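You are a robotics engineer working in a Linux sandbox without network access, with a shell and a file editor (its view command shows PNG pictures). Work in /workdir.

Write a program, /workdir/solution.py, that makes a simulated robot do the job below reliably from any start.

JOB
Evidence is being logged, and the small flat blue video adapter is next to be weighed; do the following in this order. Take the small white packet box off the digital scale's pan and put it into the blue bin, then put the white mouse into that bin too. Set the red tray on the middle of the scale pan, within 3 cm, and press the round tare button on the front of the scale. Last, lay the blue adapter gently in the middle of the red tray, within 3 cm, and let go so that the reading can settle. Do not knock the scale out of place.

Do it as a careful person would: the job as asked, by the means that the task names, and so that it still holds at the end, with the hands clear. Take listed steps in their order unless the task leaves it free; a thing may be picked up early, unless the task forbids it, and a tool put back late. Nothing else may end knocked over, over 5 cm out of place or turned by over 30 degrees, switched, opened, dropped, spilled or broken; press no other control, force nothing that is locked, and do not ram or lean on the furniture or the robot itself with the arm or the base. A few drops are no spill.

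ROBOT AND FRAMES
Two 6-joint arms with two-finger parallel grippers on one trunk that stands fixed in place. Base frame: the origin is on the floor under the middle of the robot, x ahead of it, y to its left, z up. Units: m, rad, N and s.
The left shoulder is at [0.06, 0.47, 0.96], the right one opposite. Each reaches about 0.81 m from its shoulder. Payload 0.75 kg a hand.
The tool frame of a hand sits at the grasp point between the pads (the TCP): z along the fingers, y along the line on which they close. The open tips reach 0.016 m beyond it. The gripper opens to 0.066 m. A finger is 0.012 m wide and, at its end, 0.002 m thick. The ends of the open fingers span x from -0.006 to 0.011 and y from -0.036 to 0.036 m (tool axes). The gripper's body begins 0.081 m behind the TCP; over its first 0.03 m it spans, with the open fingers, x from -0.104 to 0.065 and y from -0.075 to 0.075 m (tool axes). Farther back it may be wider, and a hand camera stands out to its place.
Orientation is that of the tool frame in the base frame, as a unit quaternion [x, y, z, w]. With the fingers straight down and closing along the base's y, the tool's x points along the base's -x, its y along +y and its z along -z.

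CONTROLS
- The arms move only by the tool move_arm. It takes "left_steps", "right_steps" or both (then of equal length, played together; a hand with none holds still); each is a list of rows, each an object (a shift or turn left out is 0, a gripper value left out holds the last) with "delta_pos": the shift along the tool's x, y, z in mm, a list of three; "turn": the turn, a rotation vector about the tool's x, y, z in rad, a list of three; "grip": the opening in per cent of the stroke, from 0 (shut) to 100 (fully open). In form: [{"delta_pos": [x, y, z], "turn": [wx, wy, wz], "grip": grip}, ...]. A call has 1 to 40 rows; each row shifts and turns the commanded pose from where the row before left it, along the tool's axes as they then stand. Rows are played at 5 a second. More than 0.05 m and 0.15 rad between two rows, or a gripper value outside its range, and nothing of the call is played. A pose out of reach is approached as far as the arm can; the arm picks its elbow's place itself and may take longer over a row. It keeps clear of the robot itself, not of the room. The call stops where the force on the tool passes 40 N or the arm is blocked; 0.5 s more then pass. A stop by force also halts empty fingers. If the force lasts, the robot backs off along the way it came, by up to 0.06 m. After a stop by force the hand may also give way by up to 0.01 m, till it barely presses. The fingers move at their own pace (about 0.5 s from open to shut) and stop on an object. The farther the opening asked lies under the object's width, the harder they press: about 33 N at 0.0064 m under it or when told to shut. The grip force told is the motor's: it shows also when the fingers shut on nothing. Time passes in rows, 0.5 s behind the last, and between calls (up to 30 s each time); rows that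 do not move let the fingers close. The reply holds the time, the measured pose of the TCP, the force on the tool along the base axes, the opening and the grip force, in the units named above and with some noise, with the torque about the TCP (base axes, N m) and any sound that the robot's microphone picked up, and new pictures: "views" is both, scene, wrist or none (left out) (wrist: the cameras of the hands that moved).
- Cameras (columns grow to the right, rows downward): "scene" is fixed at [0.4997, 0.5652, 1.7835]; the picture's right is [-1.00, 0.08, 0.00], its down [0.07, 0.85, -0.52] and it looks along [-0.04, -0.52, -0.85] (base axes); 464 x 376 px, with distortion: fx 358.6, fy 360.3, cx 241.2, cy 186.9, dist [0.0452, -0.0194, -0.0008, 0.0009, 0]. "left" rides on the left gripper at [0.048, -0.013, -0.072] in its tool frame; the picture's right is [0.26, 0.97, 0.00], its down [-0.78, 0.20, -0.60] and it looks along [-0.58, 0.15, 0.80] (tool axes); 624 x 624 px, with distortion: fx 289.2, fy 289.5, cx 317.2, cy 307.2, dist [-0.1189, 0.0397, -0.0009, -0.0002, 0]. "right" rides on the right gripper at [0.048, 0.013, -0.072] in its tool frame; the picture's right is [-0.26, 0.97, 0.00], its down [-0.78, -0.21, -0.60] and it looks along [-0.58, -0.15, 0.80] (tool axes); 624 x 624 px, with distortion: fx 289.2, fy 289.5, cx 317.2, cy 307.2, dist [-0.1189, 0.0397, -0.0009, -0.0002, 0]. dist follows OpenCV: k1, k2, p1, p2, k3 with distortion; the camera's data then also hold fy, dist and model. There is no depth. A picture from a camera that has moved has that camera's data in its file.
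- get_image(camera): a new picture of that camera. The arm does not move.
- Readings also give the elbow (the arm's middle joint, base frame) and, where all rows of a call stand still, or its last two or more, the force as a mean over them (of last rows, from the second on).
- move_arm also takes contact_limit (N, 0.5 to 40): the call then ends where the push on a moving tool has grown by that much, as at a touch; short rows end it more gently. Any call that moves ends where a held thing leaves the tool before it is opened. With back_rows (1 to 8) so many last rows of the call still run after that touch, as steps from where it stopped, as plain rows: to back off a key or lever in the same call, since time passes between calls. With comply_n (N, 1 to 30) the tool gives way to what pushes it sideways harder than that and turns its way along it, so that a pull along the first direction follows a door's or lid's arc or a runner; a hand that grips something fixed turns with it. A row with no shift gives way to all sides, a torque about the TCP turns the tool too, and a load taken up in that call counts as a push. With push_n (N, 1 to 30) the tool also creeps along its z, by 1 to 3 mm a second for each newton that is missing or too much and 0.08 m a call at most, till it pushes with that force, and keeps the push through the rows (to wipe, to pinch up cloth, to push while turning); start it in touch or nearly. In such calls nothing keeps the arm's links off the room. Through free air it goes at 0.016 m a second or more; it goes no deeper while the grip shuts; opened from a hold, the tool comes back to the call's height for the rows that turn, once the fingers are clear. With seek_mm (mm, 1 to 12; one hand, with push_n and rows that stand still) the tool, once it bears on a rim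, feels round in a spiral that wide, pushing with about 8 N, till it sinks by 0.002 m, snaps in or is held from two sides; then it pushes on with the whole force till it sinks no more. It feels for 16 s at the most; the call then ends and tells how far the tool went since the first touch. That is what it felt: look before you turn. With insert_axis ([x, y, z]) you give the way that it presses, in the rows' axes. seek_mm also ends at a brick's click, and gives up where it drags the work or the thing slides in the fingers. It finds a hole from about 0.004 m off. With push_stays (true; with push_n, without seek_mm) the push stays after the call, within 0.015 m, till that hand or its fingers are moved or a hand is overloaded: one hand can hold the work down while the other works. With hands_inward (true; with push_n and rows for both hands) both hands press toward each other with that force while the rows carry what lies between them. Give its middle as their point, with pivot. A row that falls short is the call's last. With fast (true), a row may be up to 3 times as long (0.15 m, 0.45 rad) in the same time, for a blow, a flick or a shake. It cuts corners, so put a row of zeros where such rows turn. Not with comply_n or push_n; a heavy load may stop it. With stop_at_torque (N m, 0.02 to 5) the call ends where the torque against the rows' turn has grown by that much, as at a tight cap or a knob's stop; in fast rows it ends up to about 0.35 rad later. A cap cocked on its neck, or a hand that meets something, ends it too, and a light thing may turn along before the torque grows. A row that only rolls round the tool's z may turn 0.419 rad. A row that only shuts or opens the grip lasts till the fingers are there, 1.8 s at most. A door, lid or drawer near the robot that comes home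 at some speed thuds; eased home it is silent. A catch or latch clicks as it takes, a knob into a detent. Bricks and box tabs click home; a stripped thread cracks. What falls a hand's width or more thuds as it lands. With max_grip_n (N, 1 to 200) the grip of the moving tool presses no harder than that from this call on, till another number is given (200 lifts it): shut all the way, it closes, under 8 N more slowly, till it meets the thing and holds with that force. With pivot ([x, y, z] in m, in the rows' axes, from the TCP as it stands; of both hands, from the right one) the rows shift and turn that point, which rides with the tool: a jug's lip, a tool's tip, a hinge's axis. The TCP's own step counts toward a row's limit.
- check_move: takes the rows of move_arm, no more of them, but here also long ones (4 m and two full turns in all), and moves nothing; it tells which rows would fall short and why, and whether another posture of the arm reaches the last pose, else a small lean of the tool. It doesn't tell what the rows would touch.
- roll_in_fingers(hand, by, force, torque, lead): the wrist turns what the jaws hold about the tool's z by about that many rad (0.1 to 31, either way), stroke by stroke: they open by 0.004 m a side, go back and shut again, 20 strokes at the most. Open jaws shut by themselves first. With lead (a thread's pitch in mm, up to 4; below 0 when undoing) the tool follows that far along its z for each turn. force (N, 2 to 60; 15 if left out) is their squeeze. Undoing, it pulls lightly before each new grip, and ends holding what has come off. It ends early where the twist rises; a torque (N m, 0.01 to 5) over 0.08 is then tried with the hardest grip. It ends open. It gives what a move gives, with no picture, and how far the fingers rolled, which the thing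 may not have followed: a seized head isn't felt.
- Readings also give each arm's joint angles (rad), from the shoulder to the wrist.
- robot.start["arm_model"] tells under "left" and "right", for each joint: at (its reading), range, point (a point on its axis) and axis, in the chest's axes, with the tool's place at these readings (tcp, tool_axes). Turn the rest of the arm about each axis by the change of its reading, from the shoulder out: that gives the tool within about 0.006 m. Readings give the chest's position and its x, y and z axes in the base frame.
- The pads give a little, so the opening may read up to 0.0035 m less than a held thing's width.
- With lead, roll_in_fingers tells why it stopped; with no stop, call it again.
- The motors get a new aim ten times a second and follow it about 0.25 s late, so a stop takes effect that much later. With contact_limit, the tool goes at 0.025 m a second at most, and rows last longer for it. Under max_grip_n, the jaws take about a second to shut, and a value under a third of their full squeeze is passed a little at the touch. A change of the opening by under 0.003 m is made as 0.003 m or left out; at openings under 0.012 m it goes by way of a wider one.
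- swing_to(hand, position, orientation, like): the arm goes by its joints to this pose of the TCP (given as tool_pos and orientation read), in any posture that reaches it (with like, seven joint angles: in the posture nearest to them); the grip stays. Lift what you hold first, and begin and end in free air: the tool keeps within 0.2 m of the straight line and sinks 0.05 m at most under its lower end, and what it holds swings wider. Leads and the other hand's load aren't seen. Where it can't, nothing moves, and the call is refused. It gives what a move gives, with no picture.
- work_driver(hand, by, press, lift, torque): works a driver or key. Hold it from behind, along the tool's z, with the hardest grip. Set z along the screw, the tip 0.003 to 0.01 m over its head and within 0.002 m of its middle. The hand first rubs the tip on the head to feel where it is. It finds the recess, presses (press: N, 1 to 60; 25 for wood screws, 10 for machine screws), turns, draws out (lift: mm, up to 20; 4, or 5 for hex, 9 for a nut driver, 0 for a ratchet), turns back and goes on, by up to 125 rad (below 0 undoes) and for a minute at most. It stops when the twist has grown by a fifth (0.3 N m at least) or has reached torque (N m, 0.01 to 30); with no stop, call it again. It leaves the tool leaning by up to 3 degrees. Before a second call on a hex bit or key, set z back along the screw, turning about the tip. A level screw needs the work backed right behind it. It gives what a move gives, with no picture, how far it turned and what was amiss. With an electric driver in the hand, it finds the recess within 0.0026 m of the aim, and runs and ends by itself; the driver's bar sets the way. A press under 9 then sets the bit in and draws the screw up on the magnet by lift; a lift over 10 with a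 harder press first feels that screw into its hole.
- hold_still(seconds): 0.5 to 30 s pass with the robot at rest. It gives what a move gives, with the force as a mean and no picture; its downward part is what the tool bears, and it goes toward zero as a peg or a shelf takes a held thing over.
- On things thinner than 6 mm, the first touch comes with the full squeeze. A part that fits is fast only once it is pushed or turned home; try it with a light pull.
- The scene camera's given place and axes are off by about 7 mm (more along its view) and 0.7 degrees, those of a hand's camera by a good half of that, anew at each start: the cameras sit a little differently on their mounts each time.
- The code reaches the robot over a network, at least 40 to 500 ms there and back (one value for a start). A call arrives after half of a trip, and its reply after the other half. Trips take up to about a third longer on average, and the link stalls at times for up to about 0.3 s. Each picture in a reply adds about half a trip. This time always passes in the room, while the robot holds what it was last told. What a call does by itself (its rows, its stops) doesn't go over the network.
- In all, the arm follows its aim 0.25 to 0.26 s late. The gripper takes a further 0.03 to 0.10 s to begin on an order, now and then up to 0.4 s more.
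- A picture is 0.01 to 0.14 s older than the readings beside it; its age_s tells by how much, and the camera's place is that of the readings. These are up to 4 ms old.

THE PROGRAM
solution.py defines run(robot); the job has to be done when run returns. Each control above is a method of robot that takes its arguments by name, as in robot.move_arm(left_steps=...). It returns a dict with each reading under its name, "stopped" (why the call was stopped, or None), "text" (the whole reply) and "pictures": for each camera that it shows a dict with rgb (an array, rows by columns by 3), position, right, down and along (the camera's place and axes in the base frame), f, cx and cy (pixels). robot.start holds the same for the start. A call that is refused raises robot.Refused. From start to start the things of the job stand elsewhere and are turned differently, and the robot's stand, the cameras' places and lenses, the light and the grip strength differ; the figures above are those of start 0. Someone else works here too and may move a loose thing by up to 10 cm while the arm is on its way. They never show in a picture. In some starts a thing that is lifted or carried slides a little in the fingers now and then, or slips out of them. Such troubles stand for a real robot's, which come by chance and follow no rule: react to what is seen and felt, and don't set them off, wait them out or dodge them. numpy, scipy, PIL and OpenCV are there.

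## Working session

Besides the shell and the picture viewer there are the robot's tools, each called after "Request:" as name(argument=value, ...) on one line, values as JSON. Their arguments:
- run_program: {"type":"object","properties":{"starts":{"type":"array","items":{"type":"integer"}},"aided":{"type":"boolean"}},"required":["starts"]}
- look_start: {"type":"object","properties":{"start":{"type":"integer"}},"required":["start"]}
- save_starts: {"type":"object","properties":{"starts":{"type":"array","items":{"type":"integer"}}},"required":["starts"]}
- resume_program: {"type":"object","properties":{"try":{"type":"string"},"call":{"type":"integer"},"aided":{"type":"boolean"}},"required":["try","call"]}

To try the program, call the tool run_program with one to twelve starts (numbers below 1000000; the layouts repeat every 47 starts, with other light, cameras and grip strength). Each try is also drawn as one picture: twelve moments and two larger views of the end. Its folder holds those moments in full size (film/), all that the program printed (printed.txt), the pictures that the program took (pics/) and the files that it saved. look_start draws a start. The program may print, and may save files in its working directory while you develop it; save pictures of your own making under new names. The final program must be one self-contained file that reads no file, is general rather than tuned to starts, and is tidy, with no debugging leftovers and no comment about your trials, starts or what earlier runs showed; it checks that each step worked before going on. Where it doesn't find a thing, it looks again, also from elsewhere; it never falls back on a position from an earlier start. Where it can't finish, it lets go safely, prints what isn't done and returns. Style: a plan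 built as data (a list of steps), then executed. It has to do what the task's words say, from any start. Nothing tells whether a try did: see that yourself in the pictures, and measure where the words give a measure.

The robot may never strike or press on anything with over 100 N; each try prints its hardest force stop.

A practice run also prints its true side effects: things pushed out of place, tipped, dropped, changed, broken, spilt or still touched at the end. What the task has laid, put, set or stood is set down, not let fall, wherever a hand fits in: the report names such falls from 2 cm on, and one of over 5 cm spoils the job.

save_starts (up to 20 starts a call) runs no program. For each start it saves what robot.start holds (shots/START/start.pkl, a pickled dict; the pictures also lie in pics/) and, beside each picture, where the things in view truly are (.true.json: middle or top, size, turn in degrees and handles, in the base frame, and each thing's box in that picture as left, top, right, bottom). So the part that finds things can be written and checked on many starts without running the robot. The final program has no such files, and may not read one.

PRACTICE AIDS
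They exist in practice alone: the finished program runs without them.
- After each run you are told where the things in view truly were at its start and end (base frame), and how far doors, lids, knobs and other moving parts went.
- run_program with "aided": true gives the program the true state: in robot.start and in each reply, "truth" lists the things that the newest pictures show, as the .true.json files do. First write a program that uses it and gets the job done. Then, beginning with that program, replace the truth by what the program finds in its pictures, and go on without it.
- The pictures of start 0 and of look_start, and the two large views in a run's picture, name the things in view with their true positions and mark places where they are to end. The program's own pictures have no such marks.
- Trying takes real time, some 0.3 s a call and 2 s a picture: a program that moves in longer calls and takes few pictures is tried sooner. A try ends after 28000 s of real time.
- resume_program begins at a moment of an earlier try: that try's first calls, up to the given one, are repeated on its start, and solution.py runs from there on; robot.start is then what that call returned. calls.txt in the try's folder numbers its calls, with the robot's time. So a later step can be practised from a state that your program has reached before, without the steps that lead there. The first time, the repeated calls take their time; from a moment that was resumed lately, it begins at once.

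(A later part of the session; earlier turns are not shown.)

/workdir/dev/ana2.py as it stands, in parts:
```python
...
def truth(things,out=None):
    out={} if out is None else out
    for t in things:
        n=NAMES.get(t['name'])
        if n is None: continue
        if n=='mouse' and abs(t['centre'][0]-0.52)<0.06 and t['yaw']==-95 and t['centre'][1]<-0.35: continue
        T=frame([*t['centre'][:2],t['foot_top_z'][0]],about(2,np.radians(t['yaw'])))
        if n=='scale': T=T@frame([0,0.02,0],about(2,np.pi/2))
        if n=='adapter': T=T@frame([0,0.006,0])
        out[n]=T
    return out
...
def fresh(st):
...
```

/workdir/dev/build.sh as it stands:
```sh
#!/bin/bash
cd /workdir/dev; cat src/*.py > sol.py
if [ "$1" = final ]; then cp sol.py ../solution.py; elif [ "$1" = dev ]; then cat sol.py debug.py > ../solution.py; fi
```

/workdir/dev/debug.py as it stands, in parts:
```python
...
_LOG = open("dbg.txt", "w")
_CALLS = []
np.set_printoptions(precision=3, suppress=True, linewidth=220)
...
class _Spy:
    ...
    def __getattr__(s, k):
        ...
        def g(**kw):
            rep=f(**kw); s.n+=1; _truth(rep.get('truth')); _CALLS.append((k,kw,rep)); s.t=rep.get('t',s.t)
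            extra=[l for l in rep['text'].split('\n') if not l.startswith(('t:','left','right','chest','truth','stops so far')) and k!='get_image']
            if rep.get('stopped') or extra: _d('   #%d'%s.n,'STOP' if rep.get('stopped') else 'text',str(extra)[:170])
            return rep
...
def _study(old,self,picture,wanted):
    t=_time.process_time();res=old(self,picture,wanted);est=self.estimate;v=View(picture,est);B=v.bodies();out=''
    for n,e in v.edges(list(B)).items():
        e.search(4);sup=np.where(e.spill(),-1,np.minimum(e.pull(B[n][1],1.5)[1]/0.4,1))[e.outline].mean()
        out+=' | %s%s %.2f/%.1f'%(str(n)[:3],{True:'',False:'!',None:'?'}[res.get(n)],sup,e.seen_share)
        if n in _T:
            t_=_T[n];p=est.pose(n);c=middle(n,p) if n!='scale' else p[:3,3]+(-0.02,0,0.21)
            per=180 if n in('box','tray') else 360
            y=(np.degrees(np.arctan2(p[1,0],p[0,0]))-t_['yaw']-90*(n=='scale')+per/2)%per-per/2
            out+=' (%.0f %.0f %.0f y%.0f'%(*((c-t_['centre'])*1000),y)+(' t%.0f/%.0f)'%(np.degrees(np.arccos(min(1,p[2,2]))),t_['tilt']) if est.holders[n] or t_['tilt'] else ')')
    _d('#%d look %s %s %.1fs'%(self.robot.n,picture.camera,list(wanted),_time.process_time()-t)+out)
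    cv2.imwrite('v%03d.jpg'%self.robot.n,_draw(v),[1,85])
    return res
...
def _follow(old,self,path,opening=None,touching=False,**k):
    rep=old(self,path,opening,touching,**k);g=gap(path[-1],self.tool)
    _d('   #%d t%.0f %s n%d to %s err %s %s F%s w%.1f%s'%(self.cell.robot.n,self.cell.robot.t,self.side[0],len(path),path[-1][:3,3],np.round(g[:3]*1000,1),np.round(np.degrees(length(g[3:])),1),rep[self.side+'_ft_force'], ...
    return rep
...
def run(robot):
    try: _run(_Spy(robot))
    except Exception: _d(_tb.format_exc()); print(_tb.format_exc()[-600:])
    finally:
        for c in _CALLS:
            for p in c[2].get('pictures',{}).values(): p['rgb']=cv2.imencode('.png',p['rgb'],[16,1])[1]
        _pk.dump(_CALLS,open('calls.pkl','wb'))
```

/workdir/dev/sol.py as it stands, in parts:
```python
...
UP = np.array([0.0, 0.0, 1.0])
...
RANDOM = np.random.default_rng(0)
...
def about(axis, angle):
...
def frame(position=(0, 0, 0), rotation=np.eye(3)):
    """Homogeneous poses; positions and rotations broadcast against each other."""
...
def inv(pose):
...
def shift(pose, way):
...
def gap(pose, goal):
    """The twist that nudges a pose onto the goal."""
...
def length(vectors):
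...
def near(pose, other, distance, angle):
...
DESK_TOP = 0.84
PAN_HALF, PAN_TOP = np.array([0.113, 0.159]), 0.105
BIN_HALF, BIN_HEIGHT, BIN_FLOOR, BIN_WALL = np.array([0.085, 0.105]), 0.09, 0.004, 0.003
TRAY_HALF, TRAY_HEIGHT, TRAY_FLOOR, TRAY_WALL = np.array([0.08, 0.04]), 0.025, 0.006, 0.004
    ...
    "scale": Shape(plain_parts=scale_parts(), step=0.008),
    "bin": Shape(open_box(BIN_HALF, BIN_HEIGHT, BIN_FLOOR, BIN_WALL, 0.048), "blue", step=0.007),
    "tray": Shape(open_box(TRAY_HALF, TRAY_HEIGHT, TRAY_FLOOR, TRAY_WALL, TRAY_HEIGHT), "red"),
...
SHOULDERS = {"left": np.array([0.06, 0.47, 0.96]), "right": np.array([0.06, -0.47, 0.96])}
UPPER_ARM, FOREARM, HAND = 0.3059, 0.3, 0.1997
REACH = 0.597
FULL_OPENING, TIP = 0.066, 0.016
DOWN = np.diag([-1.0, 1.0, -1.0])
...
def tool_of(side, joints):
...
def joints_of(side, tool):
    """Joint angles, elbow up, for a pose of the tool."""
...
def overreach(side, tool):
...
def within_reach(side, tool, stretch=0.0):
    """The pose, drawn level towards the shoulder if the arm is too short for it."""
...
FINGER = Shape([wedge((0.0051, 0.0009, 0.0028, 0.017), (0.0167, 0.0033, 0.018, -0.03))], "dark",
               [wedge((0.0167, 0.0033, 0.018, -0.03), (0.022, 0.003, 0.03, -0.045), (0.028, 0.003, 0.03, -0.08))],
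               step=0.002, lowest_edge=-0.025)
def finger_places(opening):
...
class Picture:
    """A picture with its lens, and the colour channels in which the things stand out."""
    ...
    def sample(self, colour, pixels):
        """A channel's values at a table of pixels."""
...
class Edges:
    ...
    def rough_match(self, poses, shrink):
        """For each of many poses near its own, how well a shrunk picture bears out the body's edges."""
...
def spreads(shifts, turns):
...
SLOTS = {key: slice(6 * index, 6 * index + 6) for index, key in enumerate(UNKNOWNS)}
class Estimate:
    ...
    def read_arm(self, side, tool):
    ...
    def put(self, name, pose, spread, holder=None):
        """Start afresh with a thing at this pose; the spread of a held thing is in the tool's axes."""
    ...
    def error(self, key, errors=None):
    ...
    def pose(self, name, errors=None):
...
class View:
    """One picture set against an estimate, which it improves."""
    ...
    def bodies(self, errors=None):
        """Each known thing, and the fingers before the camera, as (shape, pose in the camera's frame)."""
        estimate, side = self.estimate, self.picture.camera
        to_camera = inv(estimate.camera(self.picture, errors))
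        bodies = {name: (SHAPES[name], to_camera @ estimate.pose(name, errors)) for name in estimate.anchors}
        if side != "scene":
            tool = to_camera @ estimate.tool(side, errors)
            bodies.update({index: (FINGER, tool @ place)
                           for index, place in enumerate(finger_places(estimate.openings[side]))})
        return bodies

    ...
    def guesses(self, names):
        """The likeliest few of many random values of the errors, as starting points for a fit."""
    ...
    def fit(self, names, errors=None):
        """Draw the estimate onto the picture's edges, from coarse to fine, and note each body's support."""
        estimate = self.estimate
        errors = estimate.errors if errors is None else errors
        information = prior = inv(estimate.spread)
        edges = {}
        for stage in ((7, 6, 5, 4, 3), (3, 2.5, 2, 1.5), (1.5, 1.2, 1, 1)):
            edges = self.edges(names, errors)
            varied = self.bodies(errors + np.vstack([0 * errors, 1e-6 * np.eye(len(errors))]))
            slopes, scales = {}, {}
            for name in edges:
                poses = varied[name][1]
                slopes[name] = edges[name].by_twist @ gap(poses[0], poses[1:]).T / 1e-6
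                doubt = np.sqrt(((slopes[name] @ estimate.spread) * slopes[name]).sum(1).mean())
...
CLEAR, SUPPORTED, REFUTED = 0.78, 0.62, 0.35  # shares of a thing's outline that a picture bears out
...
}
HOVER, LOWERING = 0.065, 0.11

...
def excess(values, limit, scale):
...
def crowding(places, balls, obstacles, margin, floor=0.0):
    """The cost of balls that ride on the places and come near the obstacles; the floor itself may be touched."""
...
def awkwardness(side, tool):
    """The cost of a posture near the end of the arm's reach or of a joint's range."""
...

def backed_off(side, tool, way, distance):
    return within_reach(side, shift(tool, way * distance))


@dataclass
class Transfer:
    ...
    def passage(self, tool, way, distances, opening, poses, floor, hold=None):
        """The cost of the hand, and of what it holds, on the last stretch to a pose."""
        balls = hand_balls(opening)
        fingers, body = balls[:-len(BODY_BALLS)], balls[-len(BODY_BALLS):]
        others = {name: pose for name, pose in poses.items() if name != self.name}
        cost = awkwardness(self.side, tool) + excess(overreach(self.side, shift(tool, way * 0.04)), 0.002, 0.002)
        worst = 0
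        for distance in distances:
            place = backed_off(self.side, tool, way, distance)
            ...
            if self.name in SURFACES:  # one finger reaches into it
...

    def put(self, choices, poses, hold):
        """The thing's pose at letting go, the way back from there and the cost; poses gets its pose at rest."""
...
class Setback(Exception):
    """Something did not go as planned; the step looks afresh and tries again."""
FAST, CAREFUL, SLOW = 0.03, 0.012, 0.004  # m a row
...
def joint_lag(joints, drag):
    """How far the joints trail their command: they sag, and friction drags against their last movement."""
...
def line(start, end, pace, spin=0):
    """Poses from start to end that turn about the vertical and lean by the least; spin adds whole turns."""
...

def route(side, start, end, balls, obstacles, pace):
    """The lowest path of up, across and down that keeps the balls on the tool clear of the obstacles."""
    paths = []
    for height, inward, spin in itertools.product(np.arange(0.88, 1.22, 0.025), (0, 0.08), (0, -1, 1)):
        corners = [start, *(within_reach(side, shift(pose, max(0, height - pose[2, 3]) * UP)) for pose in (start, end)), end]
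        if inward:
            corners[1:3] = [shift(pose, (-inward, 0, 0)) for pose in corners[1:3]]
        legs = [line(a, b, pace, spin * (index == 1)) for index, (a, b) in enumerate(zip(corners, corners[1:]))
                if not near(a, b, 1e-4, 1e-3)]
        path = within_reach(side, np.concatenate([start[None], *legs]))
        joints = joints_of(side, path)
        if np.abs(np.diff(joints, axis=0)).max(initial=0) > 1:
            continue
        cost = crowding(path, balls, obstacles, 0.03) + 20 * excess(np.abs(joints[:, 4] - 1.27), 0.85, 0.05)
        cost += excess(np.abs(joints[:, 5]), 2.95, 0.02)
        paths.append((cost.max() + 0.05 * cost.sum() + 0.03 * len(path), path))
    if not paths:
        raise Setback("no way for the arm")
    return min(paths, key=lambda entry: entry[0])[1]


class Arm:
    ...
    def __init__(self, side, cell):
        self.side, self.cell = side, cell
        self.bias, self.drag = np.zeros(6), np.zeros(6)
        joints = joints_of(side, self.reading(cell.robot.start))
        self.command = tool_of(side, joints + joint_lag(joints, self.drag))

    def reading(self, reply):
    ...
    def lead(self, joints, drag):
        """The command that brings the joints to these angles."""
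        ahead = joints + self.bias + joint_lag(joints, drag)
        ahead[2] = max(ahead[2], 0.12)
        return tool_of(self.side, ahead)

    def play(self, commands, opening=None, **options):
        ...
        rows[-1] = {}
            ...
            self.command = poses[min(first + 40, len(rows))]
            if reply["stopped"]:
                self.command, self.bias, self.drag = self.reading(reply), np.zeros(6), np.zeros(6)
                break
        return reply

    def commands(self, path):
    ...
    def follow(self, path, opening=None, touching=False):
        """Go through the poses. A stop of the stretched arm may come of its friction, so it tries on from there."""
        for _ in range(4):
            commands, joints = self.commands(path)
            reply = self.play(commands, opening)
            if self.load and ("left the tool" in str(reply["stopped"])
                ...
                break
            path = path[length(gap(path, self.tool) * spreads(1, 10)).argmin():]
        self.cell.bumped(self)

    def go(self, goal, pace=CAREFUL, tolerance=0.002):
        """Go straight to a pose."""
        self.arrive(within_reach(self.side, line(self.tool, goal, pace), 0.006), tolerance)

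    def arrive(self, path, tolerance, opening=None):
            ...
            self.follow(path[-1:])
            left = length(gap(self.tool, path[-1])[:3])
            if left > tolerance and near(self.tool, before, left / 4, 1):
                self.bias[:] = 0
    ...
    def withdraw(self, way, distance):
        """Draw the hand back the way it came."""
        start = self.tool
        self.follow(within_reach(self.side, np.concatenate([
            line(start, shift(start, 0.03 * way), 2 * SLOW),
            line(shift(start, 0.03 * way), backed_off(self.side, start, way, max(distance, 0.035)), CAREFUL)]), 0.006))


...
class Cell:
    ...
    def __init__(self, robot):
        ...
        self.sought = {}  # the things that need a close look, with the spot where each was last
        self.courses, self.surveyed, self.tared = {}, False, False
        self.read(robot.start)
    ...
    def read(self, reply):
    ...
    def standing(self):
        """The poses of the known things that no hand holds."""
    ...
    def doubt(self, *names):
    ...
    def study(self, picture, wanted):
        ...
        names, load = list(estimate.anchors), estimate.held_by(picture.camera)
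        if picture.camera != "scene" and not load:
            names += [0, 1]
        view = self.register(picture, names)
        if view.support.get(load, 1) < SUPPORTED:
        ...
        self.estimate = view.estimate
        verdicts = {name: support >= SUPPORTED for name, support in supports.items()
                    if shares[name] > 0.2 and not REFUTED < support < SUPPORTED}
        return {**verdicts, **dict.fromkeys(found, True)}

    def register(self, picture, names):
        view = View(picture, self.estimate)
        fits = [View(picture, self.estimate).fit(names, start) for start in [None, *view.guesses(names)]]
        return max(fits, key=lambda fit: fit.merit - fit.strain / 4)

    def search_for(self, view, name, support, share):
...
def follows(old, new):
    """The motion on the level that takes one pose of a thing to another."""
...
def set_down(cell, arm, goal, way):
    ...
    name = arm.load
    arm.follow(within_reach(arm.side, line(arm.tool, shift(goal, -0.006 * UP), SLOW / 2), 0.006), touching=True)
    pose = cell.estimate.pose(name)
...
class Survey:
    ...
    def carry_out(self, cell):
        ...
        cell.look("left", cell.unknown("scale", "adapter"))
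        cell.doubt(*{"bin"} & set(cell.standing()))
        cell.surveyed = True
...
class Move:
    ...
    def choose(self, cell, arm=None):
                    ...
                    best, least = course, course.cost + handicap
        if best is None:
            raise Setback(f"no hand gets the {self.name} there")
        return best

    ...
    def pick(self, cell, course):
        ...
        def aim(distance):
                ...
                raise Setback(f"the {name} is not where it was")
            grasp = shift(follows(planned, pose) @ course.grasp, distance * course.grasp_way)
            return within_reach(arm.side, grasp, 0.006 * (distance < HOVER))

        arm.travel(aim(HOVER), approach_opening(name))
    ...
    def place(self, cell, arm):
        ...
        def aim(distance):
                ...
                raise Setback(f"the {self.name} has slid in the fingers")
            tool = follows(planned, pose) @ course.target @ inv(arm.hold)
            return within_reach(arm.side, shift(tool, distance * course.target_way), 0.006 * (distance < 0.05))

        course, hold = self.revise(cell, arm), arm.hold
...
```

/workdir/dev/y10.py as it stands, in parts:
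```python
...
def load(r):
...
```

```bash
cd /workdir; cat > dev/ed.py <<'E'
def sub(f,a,b):
    import glob
    p=glob.glob('/workdir/dev/src/'+f+'*')[0] if len(f)==1 else '/workdir/dev/'+f
    s=open(p).read(); assert s.count(a)==1,(f,a,s.count(a)); open(p,'w').write(s.replace(a,b))
E
cd dev; python3 - <<'E'
from ed import sub
sub('b','0.09, 0.004, 0.003','0.09, 0.004, 0.004')
sub('b','BIN_WALL, 0.048)','BIN_WALL, 0.0495)')
sub('c','REACH = 0.597\n','''REACH, EASY, UTMOST = 0.597, -0.016, 0.006  # of the wrist from the shoulder, and how much more is easy or possible
JOINT_RANGE = np.array([(-3.03, -1.6, 0.12, -3.03, -1.8, -3.03), (3.03, 1.4, 3.0, 3.03, 2.18, 3.03)])
''')
sub('g','''def backed_off(side, tool, way, distance):
    return within_reach(side, shift(tool, way * distance))
''','''def backed_off(side, tool, way, distance):
    """The pose drawn back along the way: straight at first, then so that the arm stretches no further."""
    stretch = overreach(side, shift(tool, way * min(distance, STRAIGHT)))
    return within_reach(side, shift(tool, way * distance), np.clip(stretch, EASY, UTMOST))
''')
sub('g','HOVER, LOWERING = 0.065, 0.11','STRAIGHT, HOVER, LOWERING = 0.04, 0.065, 0.11  # distances from a grasp or a place')
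sub('g','''        cost = awkwardness(self.side, tool) + excess(overreach(self.side, shift(tool, way * 0.04)), 0.002, 0.002)
''','''        stretch = np.maximum(*(overreach(self.side, shift(tool, way * distance)) for distance in (0, STRAIGHT)))
        cost = awkwardness(self.side, tool) + excess(stretch, -0.008, 0.004) + excess(stretch, 0.002, 0.002)
''')
sub('h','''def route(side, start, end, balls, obstacles, pace):
    """The lowest path of up, across and down that keeps the balls on the tool clear of the obstacles."""
    paths = []
    for height, inward, spin in itertools.product(np.arange(0.88, 1.22, 0.025), (0, 0.08), (0, -1, 1)):
        corners = [start, *(within_reach(side, shift(pose, max(0, height - pose[2, 3]) * UP)) for pose in (start, end)), end]
        if inward:
            corners[1:3] = [shift(pose, (-inward, 0, 0)) for pose in corners[1:3]]
        legs = [line(a, b, pace, spin * (index == 1)) for index, (a, b) in enumerate(zip(corners, corners[1:]))
                if not near(a, b, 1e-4, 1e-3)]
        path = within_reach(side, np.concatenate([start[None], *legs]))
        joints = joints_of(side, path)
        if np.abs(np.diff(joints, axis=0)).max(initial=0) > 1:
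            continue
        cost = crowding(path, balls, obstacles, 0.03) + 20 * excess(np.abs(joints[:, 4] - 1.27), 0.85, 0.05)
        cost += excess(np.abs(joints[:, 5]), 2.95, 0.02)
        paths.append((cost.max() + 0.05 * cost.sum() + 0.03 * len(path), path))
    if not paths:
        raise Setback("no way for the arm")
    return min(paths, key=lambda entry: entry[0])[1]
''','''def swing(side, start, end, pace):
    """Poses from start to end between which each joint turns evenly."""
    first, last = joints_of(side, np.array([start, end]))
    count = int(length((last - first) * (0.6, 0.6, 0.4, 0.25, 0.25, 0.25)) / pace) + 1
    return tool_of(side, np.linspace(first, last, count + 1)[1:])


def route(side, start, end, balls, obstacles, pace):
    """The lowest path of up, across and down that keeps the balls on the tool clear of the obstacles."""
    paths, ends = [], np.array([start, end])
    stretches = np.maximum(overreach(side, ends), EASY)
    for height, inward in itertools.product(np.arange(0.88, 1.22, 0.025), (0, 0.08)):
        raised = within_reach(side, shift(ends, np.maximum(height - ends[:, 2, 3:], 0) * UP), stretches)
        top, beyond = shift(raised, (-inward, 0, 0))
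        up = within_reach(side, line(start, top, pace), stretches[0])
        down = within_reach(side, line(beyond, end, pace), stretches[1])
        level = [(0, within_reach(side, line(top, beyond, pace, spin), stretches.max())) for spin in (0, -1, 1)]
        for handicap, across in level + [(1, swing(side, top, beyond, pace))]:
            path = np.concatenate([up, across, down])
            joints = joints_of(side, path)
            if np.abs(np.diff(joints, axis=0)).max() < 1:
                cost = crowding(path, balls, obstacles, 0.03) + excess(overreach(side, path), EASY, 0.01)
                cost += excess(np.abs(joints[:, 4] - 1.27), 0.85, 0.01) + excess(np.abs(joints[:, 5]), 2.95, 0.02)
                paths.append((cost.max() + 0.05 * cost.sum() + 0.03 * len(path) + handicap, path))
    if not paths:
        raise Setback("no way for the arm")
    return min(paths, key=lambda entry: entry[0])[1]
''')
sub('h','''        self.bias, self.drag = np.zeros(6), np.zeros(6)
        joints = joints_of(side, self.reading(cell.robot.start))
        self.command = tool_of(side, joints + joint_lag(joints, self.drag))
''','''        self.bias, self.drag = np.zeros(6), np.zeros(6)
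        self.command = self.lead(joints_of(side, self.reading(cell.robot.start)), self.drag)
''')
sub('h','''        ahead = joints + self.bias + joint_lag(joints, drag)
        ahead[2] = max(ahead[2], 0.12)
        return tool_of(self.side, ahead)
''','''        return tool_of(self.side, np.clip(joints + self.bias + joint_lag(joints, drag), *JOINT_RANGE))
''')
sub('h','''            if reply["stopped"]:
                self.command, self.bias, self.drag = self.reading(reply), np.zeros(6), np.zeros(6)
                break
        return reply
''','''            if reply["stopped"] or "out of reach" in reply["text"]:
                self.bias, self.drag = np.zeros(6), np.zeros(6)
                self.command = self.reading(reply) if reply["stopped"] else self.lead(self.joints, self.drag)
                return {**reply, "stopped": reply["stopped"] or "out of reach"}
        return reply
''')
sub('h','''        for _ in range(4):
            commands, joints = self.commands(path)
''','''        stalls = 0
        while stalls < 4:
            commands, joints = self.commands(path)
''')
sub('h','''            path = path[length(gap(path, self.tool) * spreads(1, 10)).argmin():]
''','''            passed = length(gap(path, self.tool) * spreads(1, 10)).argmin()
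            path, stalls = path[passed:], stalls + (0.3 if passed else 1)
''')
sub('h','''line(self.tool, goal, pace), 0.006), tolerance)''','''line(self.tool, goal, pace), UTMOST), tolerance)''')
sub('h','''            left = length(gap(self.tool, path[-1])[:3])
''','''            left = length(np.minimum(gap(self.tool, path[-1])[:3], (1, 1, 0)))  # hanging low is not being blocked
''')
sub('h','''        start = self.tool
        self.follow(within_reach(self.side, np.concatenate([
            line(start, shift(start, 0.03 * way), 2 * SLOW),
            line(shift(start, 0.03 * way), backed_off(self.side, start, way, max(distance, 0.035)), CAREFUL)]), 0.006))
''','''        distances = [*np.arange(1, 5) * 0.007, *np.linspace(0.035, distance, 1 + round((distance - 0.035) / CAREFUL))]
        self.follow(np.array([backed_off(self.side, self.tool, way, distance) for distance in distances]))
''')
sub('j','''SLOW / 2), 0.006), touching=True)''','''SLOW / 2), UTMOST), touching=True)''')
sub('j','''            grasp = shift(follows(planned, pose) @ course.grasp, distance * course.grasp_way)
            return within_reach(arm.side, grasp, 0.006 * (distance < HOVER))
''','''            return backed_off(arm.side, follows(planned, pose) @ course.grasp, course.grasp_way, distance)
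''')
sub('j','''            tool = follows(planned, pose) @ course.target @ inv(arm.hold)
            return within_reach(arm.side, shift(tool, distance * course.target_way), 0.006 * (distance < 0.05))
''','''            return backed_off(arm.side, follows(planned, pose) @ course.target @ inv(arm.hold), course.target_way, distance)
''')
sub('j','''        if best is None:
            raise''','''        if best is None:
            cell.doubt(*{self.name, self.owner} & set(cell.standing()) - {"scale"})
            raise''')
sub('j','''        cell.doubt(*{"bin"} & set(cell.standing()))''','''        cell.doubt(*{"bin", "mouse"} & set(cell.standing()))''')
sub('i','''        verdicts = {name: support >= SUPPORTED for name, support in supports.items()
                    if shares[name] > 0.2 and not REFUTED < support < SUPPORTED}
''','''        verdicts = {name: support >= SUPPORTED for name, support in supports.items()
                    if (support >= SUPPORTED and shares[name] > 0.2) or (support < REFUTED and shares[name] > 0.3)}
''')
sub('debug.py',"self.opening*1000,' touch' if touching else ''))","self.opening*1000,(' touch' if touching else '')+' b%.0f/%.0f e%.2f'%(*(self.bias[1:3]*1000),self.joints[2])))")
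sub('debug.py',"    t=_time.process_time();res=old(self,picture,wanted)","    _STUD.append((self.robot.n,picture.camera,list(wanted),copy.deepcopy(self.estimate.__dict__),copy.deepcopy(self.sought),self.surveyed))\n    t=_time.process_time();res=old(self,picture,wanted)")
sub('debug.py',"_CALLS = []","_CALLS = []; _STUD = []")
sub('debug.py',"        _pk.dump(_CALLS,open('calls.pkl','wb'))","        _pk.dump(_CALLS,open('calls.pkl','wb'));_pk.dump(_STUD,open('studies.pkl','wb'))")
sub('debug.py',"if not l.startswith(('t:','left','right','chest','truth','stops so far')) and k!='get_image']","if not l.startswith(('t:','left_','right_','left joints','right joints','chest','truth','stops so far')) and k!='get_image']")
E
bash build.sh; OMP_NUM_THREADS=1 python3 fake.py
cat > y13.py <<'E'
# finger-only registration on first hand pictures of runs
from y10 import *
for r in sorted(glob.glob('../runs/01[23]*')):
    C=load(r);e0=fresh(C[0][2]);last=C[0][2];out=r[8:];done=set()
    for i,(k,kw,rep) in enumerate(C[:12]):
        if k=='move_arm': last=rep
        if k!='get_image' or kw['camera']=='scene' or kw['camera'] in done: continue
        h=kw['camera'];done.add(h);pic=Picture(h,rep['pictures'][h]);e=copy.deepcopy(e0)
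        for s in SHOULDERS: e.read_arm(s,read(last,s));e.openings[s]=last[s+'_gripper_width']
        v=View(pic,e);t=time.time()
        fits=[View(pic,e).fit([0,1],g) for g in [None]+v.guesses([0,1])]
        b=max(fits,key=lambda f:f.merit-f.strain/4);er=b.estimate.error((h,'mount'))
        out+=' | %s %.2f %.2f %s %s st%.0f (%s)'%(h[0],b.support[0],b.support[1],(er[:3]*1000).round(),np.degrees(er[3:]).round(1),b.strain,' '.join('%.1f'%(f.support[0]+f.support[1]) for f in fits))
    print(out)
E
OMP_NUM_THREADS=1 python3 y13.py
```

```text
look over the desk 19 0.3233771324157715
find the things 31 0.223219633102417
find the things 48 0.21852874755859375
put the box into the bin 302 19.864330530166626
put the mouse into the bin 537 6.481656789779663
put the tray on the scale 789 13.049871444702148
press the tare button 891 0.24543190002441406
put the adapter into the tray 1164 4.571287155151367
012_start0 | r 0.92 1.00 [-4. -4.  6.] [ 0.  -0.3  0.2] st9 (1.9 1.9 1.9 1.9) | l 1.00 0.70 [-4.  3.  9.] [ 0.1 -0.1 -0.2] st10 (1.7 1.7 1.7 1.7)
012_start31 | r 0.85 1.00 [ 0. -1. -6.] [-0.1 -0.2  0.1] st2 (1.8 1.8 1.8 1.8) | l 0.93 0.88 [-0.  4.  4.] [-0.1 -0.1 -0. ] st4 (1.8 1.8 1.8 1.8)
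012_start45 | r 0.86 1.00 [-1. -2. -1.] [-0.1 -0.2  0.1] st1 (1.9 1.9 1.9 1.9) | l 1.00 0.78 [ 3.  2. -9.] [ 0.3 -0.1 -0.5] st9 (1.8 1.8 1.8 1.8)
012_start7 | r 0.86 0.98 [-4.  1.  2.] [-0.2 -0.4  0.1] st5 (1.8 1.8 1.8 1.8) | l 0.97 0.71 [-5.  2.  5.] [ 0.1 -0.3 -0.2] st7 (1.7 1.7 1.7 1.7)
013_start10 | r 0.95 1.00 [-5.  0.  3.] [ 0.  -0.4 -0.3] st7 (1.9 1.9 2.0 1.9) | l 1.00 0.68 [-0.  1. -0.] [ 0.2 -0.1 -0.3] st1 (1.7 1.7 1.7 1.7)
013_start11 | r 0.96 1.00 [-2. -2. -1.] [-0.1 -0.2  0.1] st1 (2.0 2.0 2.0 2.0) | l 1.00 0.75 [-2. -2.  0.] [ 0.3 -0.2 -0.2] st2 (1.7 1.7 1.7 1.7)
013_start12 | r 0.76 0.99 [ 1.  2. -7.] [-0.3 -0.2  0.3] st5 (1.7 1.7 1.7 1.7) | l 1.00 0.74 [-1. -1. -0.] [ 0.2 -0.2 -0.1] st1 (1.7 1.7 1.7 1.7)
013_start14 | r 0.92 1.00 [-6. -4. -3.] [ 0.1 -0.5  0. ] st11 (0.6 1.9 1.9 1.9) | l 1.00 0.82 [ 5. -2.  0.] [0.1 0.1 0. ] st4 (1.8 1.8 1.8 1.8)
013_start15 | r 0.93 0.98 [-9.  1.  6.] [-0.2 -0.5 -0.1] st17 (0.6 1.9 1.9 1.9) | l 0.97 0.75 [-6.  3.  3.] [ 0.  -0.4 -0.2] st8 (1.7 1.7 1.7 1.7)
013_start16 | r 0.93 0.99 [-2.  1.  2.] [-0.1 -0.2 -0. ] st1 (1.9 1.9 1.9 1.9) | l 1.00 0.70 [ 2. -4. -4.] [ 0.2 -0.   0.1] st5 (1.7 1.7 1.7 1.7)
013_start17 | r 0.91 0.99 [-2.  1. -8.] [-0.2 -0.4  0.2] st6 (1.9 1.9 1.9 1.9) | l 1.00 0.70 [-4. -2. -2.] [ 0.3 -0.3 -0.1] st5 (1.7 1.7 1.7 1.7)
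013_start26 | r 0.90 1.00 [-3.  3.  5.] [-0.2 -0.2 -0. ] st4 (1.9 1.9 1.9 1.9) | l 1.00 0.63 [-3.  0.  1.] [ 0.3 -0.3 -0.3] st4 (1.6 1.6 1.6 1.6)
013_start30 | r 0.46 0.97 [ 2.  0. -0.] [-0.2  0.   0.4] st2 (1.4 1.4 1.4 1.4) | l 0.98 0.65 [-4. -2. -0.] [ 0.3 -0.3 -0.2] st4 (1.6 1.6 1.6 1.6)
013_start45 | r 0.85 1.00 [-1. -2. -1.] [-0.  -0.2  0.1] st2 (1.8 1.8 1.8 1.8) | l 0.99 0.76 [ 3.  2. -9.] [ 0.3 -0.1 -0.5] st9 (1.8 1.8 1.8 1.8)
013_start6 | r 0.88 1.00 [-5. -0.  4.] [-0.2 -0.3  0. ] st6 (1.9 1.9 1.9 1.9) | l 0.93 0.66 [0. 4. 6.] [-0.1 -0.1 -0.1] st4 (1.6 1.6 1.6 1.6)
013_start9 | r 0.92 1.00 [-2. -5.  2.] [ 0.1 -0.2  0.2] st6 (1.9 1.9 1.9 1.9) | l 1.00 0.73 [-6.  4.  2.] [ 0.  -0.3 -0.3] st9 (1.2 1.7 1.7 1.7)
```

```bash
cd /workdir/dev; python3 - <<'E'
from ed import sub
sub('e','spreads((0.0025, 0.0025, 0.004), 0.4)','spreads((0.004, 0.003, 0.0055), 0.4)')
E
bash build.sh; sed -i "s/01\[23\]\*/013_start[139][0245]*/" y13.py; OMP_NUM_THREADS=1 python3 y13.py; python3 -c "
import cv2,pickle
C=pickle.load(open('../runs/013_start30/calls.pkl','rb'));im=cv2.imdecode(C[4][2]['pictures']['right']['rgb'],1)[...,::-1]
cv2.imwrite('/tmp/a.jpg',cv2.resize(im[200:450,60:560],None,fx=2,fy=2,interpolation=cv2.INTER_CUBIC))"
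```

```text
013_start10 | r 0.95 0.99 [-5.  0.  3.] [ 0.  -0.4 -0.3] st3 (1.9 1.9 1.9 1.9) | l 1.00 0.68 [-0.  1. -0.] [ 0.2 -0.1 -0.3] st1 (1.7 1.7 1.7 1.7)
013_start12 | r 0.76 0.98 [ 1.  2. -7.] [-0.3 -0.2  0.2] st3 (1.7 1.7 1.7 1.7) | l 1.00 0.74 [-1. -1.  0.] [ 0.2 -0.1 -0.1] st1 (1.7 1.7 1.7 1.7)
013_start14 | r 0.93 1.00 [-7. -4. -3.] [ 0.1 -0.4  0. ] st5 (1.1 1.9 1.9 1.9) | l 1.00 0.83 [ 5. -2. -0.] [0.1 0.1 0. ] st2 (1.8 1.8 1.8 1.8)
013_start15 | r 0.94 0.98 [-9.  1.  6.] [-0.1 -0.4 -0.1] st8 (0.6 1.9 1.9 1.9) | l 0.97 0.75 [-6.  3.  3.] [ 0.  -0.3 -0.2] st4 (1.7 1.7 1.7 1.7)
013_start30 | r 0.55 0.97 [ 2.  0. -0.] [-0.3 -0.   0.5] st2 (1.5 1.5 1.5 1.4) | l 0.99 0.65 [-4. -2. -0.] [ 0.2 -0.2 -0.2] st2 (1.6 1.6 1.6 1.6)
```

View /tmp/a.jpg

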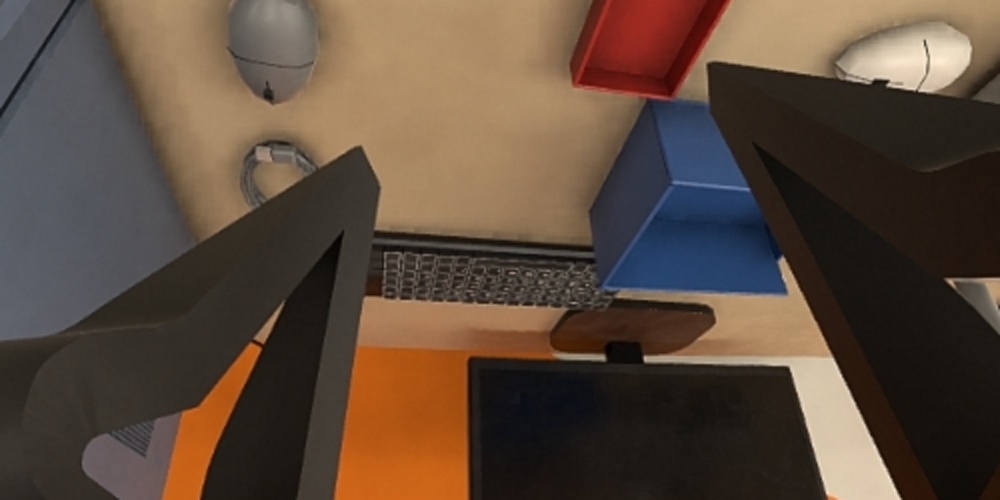

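```bash
cd /workdir/dev; python3 - <<'E'
from ed import sub
sub('e','''        """The likeliest few of many random values of the errors, as starting points for a fit."""
        estimate, edges = self.estimate, self.edges(names)
        draws = RANDOM.normal(size=(4000, len(estimate.errors))) * RANDOM.uniform(0.3, 1.5, (4000, 1))
        errors = estimate.errors + draws @ np.linalg.cholesky(estimate.spread).T
        bodies = self.bodies(errors)
        scores = sum(len(edges[name].local) ** 0.5 * edges[name].rough_match(bodies[name][1], 3) for name in edges)
        return list(errors[np.argsort(-scores)[:3]]) if edges else []
''','''        """Starting points for a fit: many random values of the errors, of which the likeliest are varied further."""
        edges, root = self.edges(names), np.linalg.cholesky(self.estimate.spread)
        if not edges:
            return []
        seeds = self.estimate.errors[None]
        for tries, step, kept in ((4000, 1.7, 60), (40, 0.6, 20), (60, 0.3, 3)):
            draws = RANDOM.normal(size=(len(seeds), tries, len(root))) * RANDOM.uniform(0.1, step, (len(seeds), tries, 1))
            errors = (seeds[:, None] + draws @ root.T).reshape(-1, len(root))
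            bodies = self.bodies(errors)
            scores = sum(len(edges[name].local) ** 0.5 * edges[name].rough_match(bodies[name][1], 3) for name in edges)
            order = np.argsort(-scores)
            if len(seeds) > 1:
                order = order[np.sort(np.unique(order // tries, return_index=True)[1])]
            seeds = errors[order[:kept]]
        return list(seeds)
''')
E
bash build.sh; OMP_NUM_THREADS=1 python3 y13.py; sed -i "s/013_start\[139\]\[0245\]\*/013_start30/" y13.py;  for i in 1 2 3 4; do sed "s/^for r in/sol.RANDOM=np.random.default_rng($i)\nfor r in/" y13.py > y13b.py; OMP_NUM_THREADS=1 python3 y13b.py; done
```

```text
013_start10 | r 0.95 0.99 [-5.  0.  3.] [ 0.  -0.4 -0.3] st3 (1.9 1.9 1.9 1.9) | l 1.00 0.68 [-0.  1. -0.] [ 0.2 -0.1 -0.3] st1 (1.7 1.7 1.7 1.7)
013_start12 | r 0.76 0.98 [ 1.  2. -7.] [-0.3 -0.2  0.2] st3 (1.7 1.7 1.7 1.7) | l 1.00 0.74 [-1. -1. -0.] [ 0.2 -0.1 -0.1] st1 (1.7 1.7 1.7 1.7)
013_start14 | r 0.92 1.00 [-7. -4. -3.] [ 0.1 -0.4  0. ] st5 (1.1 1.9 1.9 1.9) | l 1.00 0.83 [ 5. -2. -0.] [0.1 0.1 0. ] st2 (1.8 1.8 1.8 1.8)
013_start15 | r 0.94 0.98 [-9.  1.  6.] [-0.1 -0.4 -0.1] st8 (0.6 1.9 1.9 1.9) | l 0.97 0.75 [-6.  3.  3.] [ 0.  -0.3 -0.2] st4 (1.7 1.7 1.7 1.7)
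013_start30 | r 0.48 0.97 [ 2.  0. -0.] [-0.3 -0.   0.4] st2 (1.5 1.5 1.5 1.4) | l 0.99 0.65 [-4. -2. -0.] [ 0.2 -0.2 -0.2] st2 (1.6 1.6 1.6 1.6)
013_start30 | r 0.51 0.98 [ 2.  0. -0.] [-0.3 -0.   0.4] st2 (1.5 1.5 1.5 1.4) | l 0.99 0.65 [-4. -2. -0.] [ 0.2 -0.2 -0.2] st2 (1.6 1.6 1.6 1.6)
013_start30 | r 0.55 0.97 [ 2.  0. -0.] [-0.3 -0.   0.5] st2 (1.5 1.4 1.5 1.5) | l 0.99 0.65 [-4. -2. -0.] [ 0.2 -0.2 -0.2] st2 (1.6 1.6 1.6 1.6)
013_start30 | r 0.49 0.97 [ 2.  0. -0.] [-0.3 -0.   0.4] st2 (1.5 1.4 1.5 1.5) | l 0.99 0.65 [-4. -2. -0.] [ 0.2 -0.2 -0.2] st2 (1.6 1.6 1.6 1.6)
013_start30 | r 0.55 0.98 [ 2.  0. -0.] [-0.3 -0.   0.5] st2 (1.5 1.5 1.4 1.4) | l 0.98 0.65 [-4. -2. -0.] [ 0.2 -0.2 -0.2] st2 (1.6 1.6 1.6 1.6)
```

```bash
cd /workdir/dev; cat > y14.py <<'E'
from y10 import *
C=load('../runs/013_start30');e=fresh(C[0][2]);h='right';last=C[2][2]
for s in SHOULDERS: e.read_arm(s,read(last,s));e.openings[s]=last[s+'_gripper_width']
pic=Picture(h,C[4][2]['pictures'][h]);print(e.openings,pic.focal,pic.centre,pic.lens,e.mounts[h][:3,3])
res=[]
for x,y,z in itertools.product((-8,-4,0,4,8),(-6,-3,0,3,6),(-20,-15,-10,-5)):
    er=e.errors.copy();er[SLOTS[(h,'mount')]][:3]=np.array([x,y,z])/1000
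    f=View(pic,e).fit([0,1],er);res.append((f.merit,f.support,f.estimate.error((h,'mount'))*(1000,1000,1000,57,57,57),f.strain))
for r in sorted(res,key=lambda r:-r[0])[:4]: print(r)
E
OMP_NUM_THREADS=1 python3 y14.py
```

```text
{'left': 0.0661, 'right': 0.0661} [289.2 289.5] [317.2 307.2] [-0.119  0.04  -0.001 -0.     0.   ] [ 0.046  0.012 -0.071]
(np.float64(90.90516480829349), {0: np.float64(0.8668894892702563), 1: np.float64(0.9883179557969578)}, array([  6.359,  -1.697, -10.973,   0.011,  -0.08 ,   0.075]), np.float64(6.903764342940438))
(np.float64(90.59071472402879), {0: np.float64(0.8590332494380173), 1: np.float64(0.9897568469707334)}, array([  6.387,  -1.705, -11.021,   0.004,  -0.096,   0.081]), np.float64(6.988602729106918))
(np.float64(77.05238294879388), {0: np.float64(0.6007955607303099), 1: np.float64(0.971702050469565)}, array([ 1.76 ,  0.398,  0.008, -0.334, -0.045,  0.543]), np.float64(2.7875417179159414))
(np.float64(75.2629925536259), {0: np.float64(0.5602666087834715), 1: np.float64(0.9757128310864449)}, array([ 1.734,  0.395, -0.076, -0.296, -0.028,  0.492]), np.float64(2.2946971961600378))
```

```bash
cd /workdir/dev; python3 - <<'E'
from ed import sub
sub('e','''    def fit(self, names, errors=None):
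''','''    def fit(self, names, errors=None, stages=STAGES):
''')
sub('e','''        for stage in ((7, 6, 5, 4, 3), (3, 2.5, 2, 1.5), (1.5, 1.2, 1, 1)):
''','''        for stage in stages:
''')
sub('e','''class View:
''','''STAGES = ((7, 6, 5, 4, 3), (3, 2.5, 2, 1.5), (1.5, 1.2, 1, 1))  # how far edges pull, in pixels


class View:
''')
E
bash build.sh; cat > y14.py <<'E'
from y10 import *
C=load('../runs/013_start30');e=fresh(C[0][2]);h='right';last=C[2][2]
for s in SHOULDERS: e.read_arm(s,read(last,s));e.openings[s]=last[s+'_gripper_width']
pic=Picture(h,C[4][2]['pictures'][h])
for k in range(5):
  for g in View(pic,e).guesses([0,1]):
    f=View(pic,e).fit([0,1],g,STAGES[1:]);print((g[SLOTS[(h,'mount')]][:3]*1000).round(),'%.0f'%f.merit,(f.estimate.error((h,'mount'))[:3]*1000).round(),end=' | ')
  print()
E
OMP_NUM_THREADS=1 python3 y14.py
```

```text
[ 4. -0. -9.] 91 [  6.  -2. -11.] | [ 5. -4. -8.] 91 [  6.  -2. -11.] | [  4.  -1. -10.] 91 [  6.  -2. -11.] | 
[ 5. -3. -8.] 91 [  6.  -2. -11.] | [  6.  -2. -10.] 91 [  6.  -2. -11.] | [ 5. -2. -8.] 91 [  6.  -2. -11.] | 
[  6.  -2. -11.] 91 [  6.  -2. -11.] | [ 6. -1. -9.] 91 [  6.  -2. -11.] | [ 5. -1. -8.] 91 [  6.  -2. -11.] | 
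[  5.  -2. -11.] 90 [  6.  -2. -11.] | [ 6. -2. -8.] 91 [  6.  -2. -11.] | [ 5. -2. -8.] 91 [  6.  -2. -11.] | 
[  6.  -1. -10.] 91 [  6.  -2. -11.] | [ 5. -2. -9.] 90 [  6.  -2. -11.] | [  6.  -2. -11.] 91 [  6.  -2. -11.] | 
```

```bash
cd /workdir/dev; python3 - <<'E'
from ed import sub
sub('i','''        view = View(picture, self.estimate)
        fits = [View(picture, self.estimate).fit(names, start) for start in [None, *view.guesses(names)]]
        return max(fits, key=lambda fit: fit.merit - fit.strain / 4)
''','''        """The best fit of these bodies to the picture, out of several beginnings."""
        guesses = View(picture, self.estimate).guesses(names)
        starts = [(errors, STAGES) for errors in [None, *guesses[:1]]] + [(errors, STAGES[1:]) for errors in guesses]
        fits = [View(picture, self.estimate).fit(names, *start) for start in starts]
        return max(fits, key=lambda fit: fit.merit - fit.strain / 4)
''')
sub('i','''        if picture.camera != "scene" and not load:
            names += [0, 1]
''','''        if picture.camera != "scene" and not load:
            names += FINGERS
''')
sub('i','''        estimate = self.estimate
        for name, holder in estimate.holders.items():
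            if holder:
''','''        if picture.camera in self.uncalibrated:
            self.uncalibrated.remove(picture.camera)
            self.estimate = self.register(picture, FINGERS).estimate
        estimate = self.estimate
        for name, holder in estimate.holders.items():
            if holder:
''')
sub('i','''        self.courses, self.surveyed''','''        self.uncalibrated = set(SHOULDERS)  # the cameras whose places their own fingers have yet to tell
        self.courses, self.surveyed''')
sub('e','''STAGES = ((''','''FINGERS = ["first finger", "second finger"]
STAGES = ((''')
sub('e','''            bodies.update({index: (FINGER, tool @ place)
                           for index, place in enumerate(finger_places(estimate.openings[side]))})
''','''            bodies.update({name: (FINGER, tool @ place)
                           for name, place in zip(FINGERS, finger_places(estimate.openings[side]))})
''')
sub('debug.py',"(str(n)[:3],","({'first finger':'0','second finger':'1'}.get(n,n[:3]),")
E
bash build.sh; cat > y15.py <<'E'
from y10 import *
def stats(view,name):
    edges=view.found_edges[name];px=edges.pixels[edges.outline]
    inner,outer=(np.log(view.picture.sample(None,(px.mean(0)+(px-px.mean(0))*f)[None])[0]**2+0.01) for f in(0.55,1.5))
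    r,g,b=np.percentile(inner,70,axis=0);lo=np.percentile(inner[:,1],30);p75=np.log(np.percentile(view.picture.channels[None][...,1]**2,75)+0.01)
    return r-b,g-np.median(outer[:,1]),g-p75,lo-p75,g-lo,g
out={}
for r in sorted(glob.glob('../runs/01[23]*')):
    C=load(r);e0=fresh(C[0][2]);T={};last=C[0][2]
    for i,(k,kw,rep) in enumerate(C):
        if k=='move_arm': last=rep
        if k!='get_image': continue
        h=kw['camera'];pic=Picture(h,rep['pictures'][h])
        for t in rep.get('truth') or []:
            if t['name']!='mouse' or t['tilt']>1 or t['foot_top_z'][0]>0.946: continue
            grey=t['yaw']==-95 and t['centre'][1]<-0.35
            if i>70 and (grey or i%3): continue
            e=copy.deepcopy(e0)
            for s in SHOULDERS: e.read_arm(s,read(last,s));e.openings[s]=last[s+'_gripper_width']
            e.put('mouse',frame([*t['centre'][:2],t['foot_top_z'][0]],about(2,np.radians(t['yaw']))),spreads(0.001,0.3))
            v=View(pic,e);g=v.guesses(['mouse'])
            if not g: continue
            f=View(pic,e).fit(['mouse'],g[0],STAGES[1:])
            if f.support.get('mouse',0)>0.85 and f.seen_share['mouse']>0.5:
                out.setdefault((h=='scene',grey,round(t['foot_top_z'][0],3)),[]).append(stats(f,'mouse'))
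for k,v in sorted(out.items()): print(k,len(v));print(np.percentile(v,[0,5,50,95,100],axis=0).T.round(2).tolist())
E
OMP_NUM_THREADS=1 python3 y15.py
```

```text
(False, False, 0.84) 52
[[-0.05, -0.03, 0.09, 0.17, 0.23], [0.2, 0.28, 0.38, 0.66, 0.76], [0.03, 0.11, 0.35, 0.49, 0.6], [-0.18, -0.13, 0.08, 0.37, 0.42], [0.04, 0.09, 0.22, 0.36, 0.45], [-0.67, -0.58, -0.21, -0.01, 0.0]]
(False, False, 0.844) 15
[[-0.05, -0.02, 0.12, 0.2, 0.21], [0.94, 1.02, 1.36, 1.55, 1.66], [0.04, 0.09, 0.28, 0.57, 0.67], [-0.15, -0.13, 0.18, 0.52, 0.63], [0.04, 0.05, 0.16, 0.27, 0.28], [-0.69, -0.68, -0.43, -0.28, -0.2]]
(False, False, 0.877) 1
[[0.11, 0.11, 0.11, 0.11, 0.11], [1.24, 1.24, 1.24, 1.24, 1.24], [0.22, 0.22, 0.22, 0.22, 0.22], [-0.01, -0.01, -0.01, -0.01, -0.01], [0.22, 0.22, 0.22, 0.22, 0.22], [-0.19, -0.19, -0.19, -0.19, -0.19]]
(True, False, 0.84) 17
[[-0.11, -0.11, 0.01, 0.17, 0.17], [0.21, 0.22, 0.39, 0.56, 0.56], [-0.06, 0.03, 0.32, 0.48, 0.49], [-0.34, -0.32, 0.16, 0.33, 0.34], [0.14, 0.14, 0.18, 0.38, 0.39], [-0.49, -0.47, -0.16, -0.02, -0.02]]
(True, False, 0.844) 8
[[-0.13, -0.12, 0.01, 0.17, 0.23], [0.96, 0.97, 1.09, 1.44, 1.52], [-0.42, -0.42, -0.09, 0.23, 0.28], [-0.55, -0.55, -0.36, 0.22, 0.26], [0.02, 0.02, 0.13, 0.28, 0.32], [-0.63, -0.63, -0.54, -0.29, -0.29]]
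```

```bash
cd /workdir/dev; python3 - <<'E'
from ed import sub
sub('f','''    if view.estimate.pose(name)[2, 3] > DESK_TOP + 0.004:
        return red - blue > -0.8
    return -0.13 < red - blue < 0.3 and 0.15 < green - around < 0.9
''','''    light = green > 2 * np.log(np.percentile(view.picture.channels[None][..., 1], 75)) - 0.6
    if view.estimate.pose(name)[2, 3] > DESK_TOP + 0.003:
        return light and red - blue > -0.8
    return light and -0.2 < red - blue < 0.3 and 0.1 < green - around < 1.0
''')
E
bash build.sh dev; OMP_NUM_THREADS=1 python3 fake.py | tail -2
```

```text
press the tare button 858 0.2209787368774414
put the adapter into the tray 1083 4.129253387451172
```

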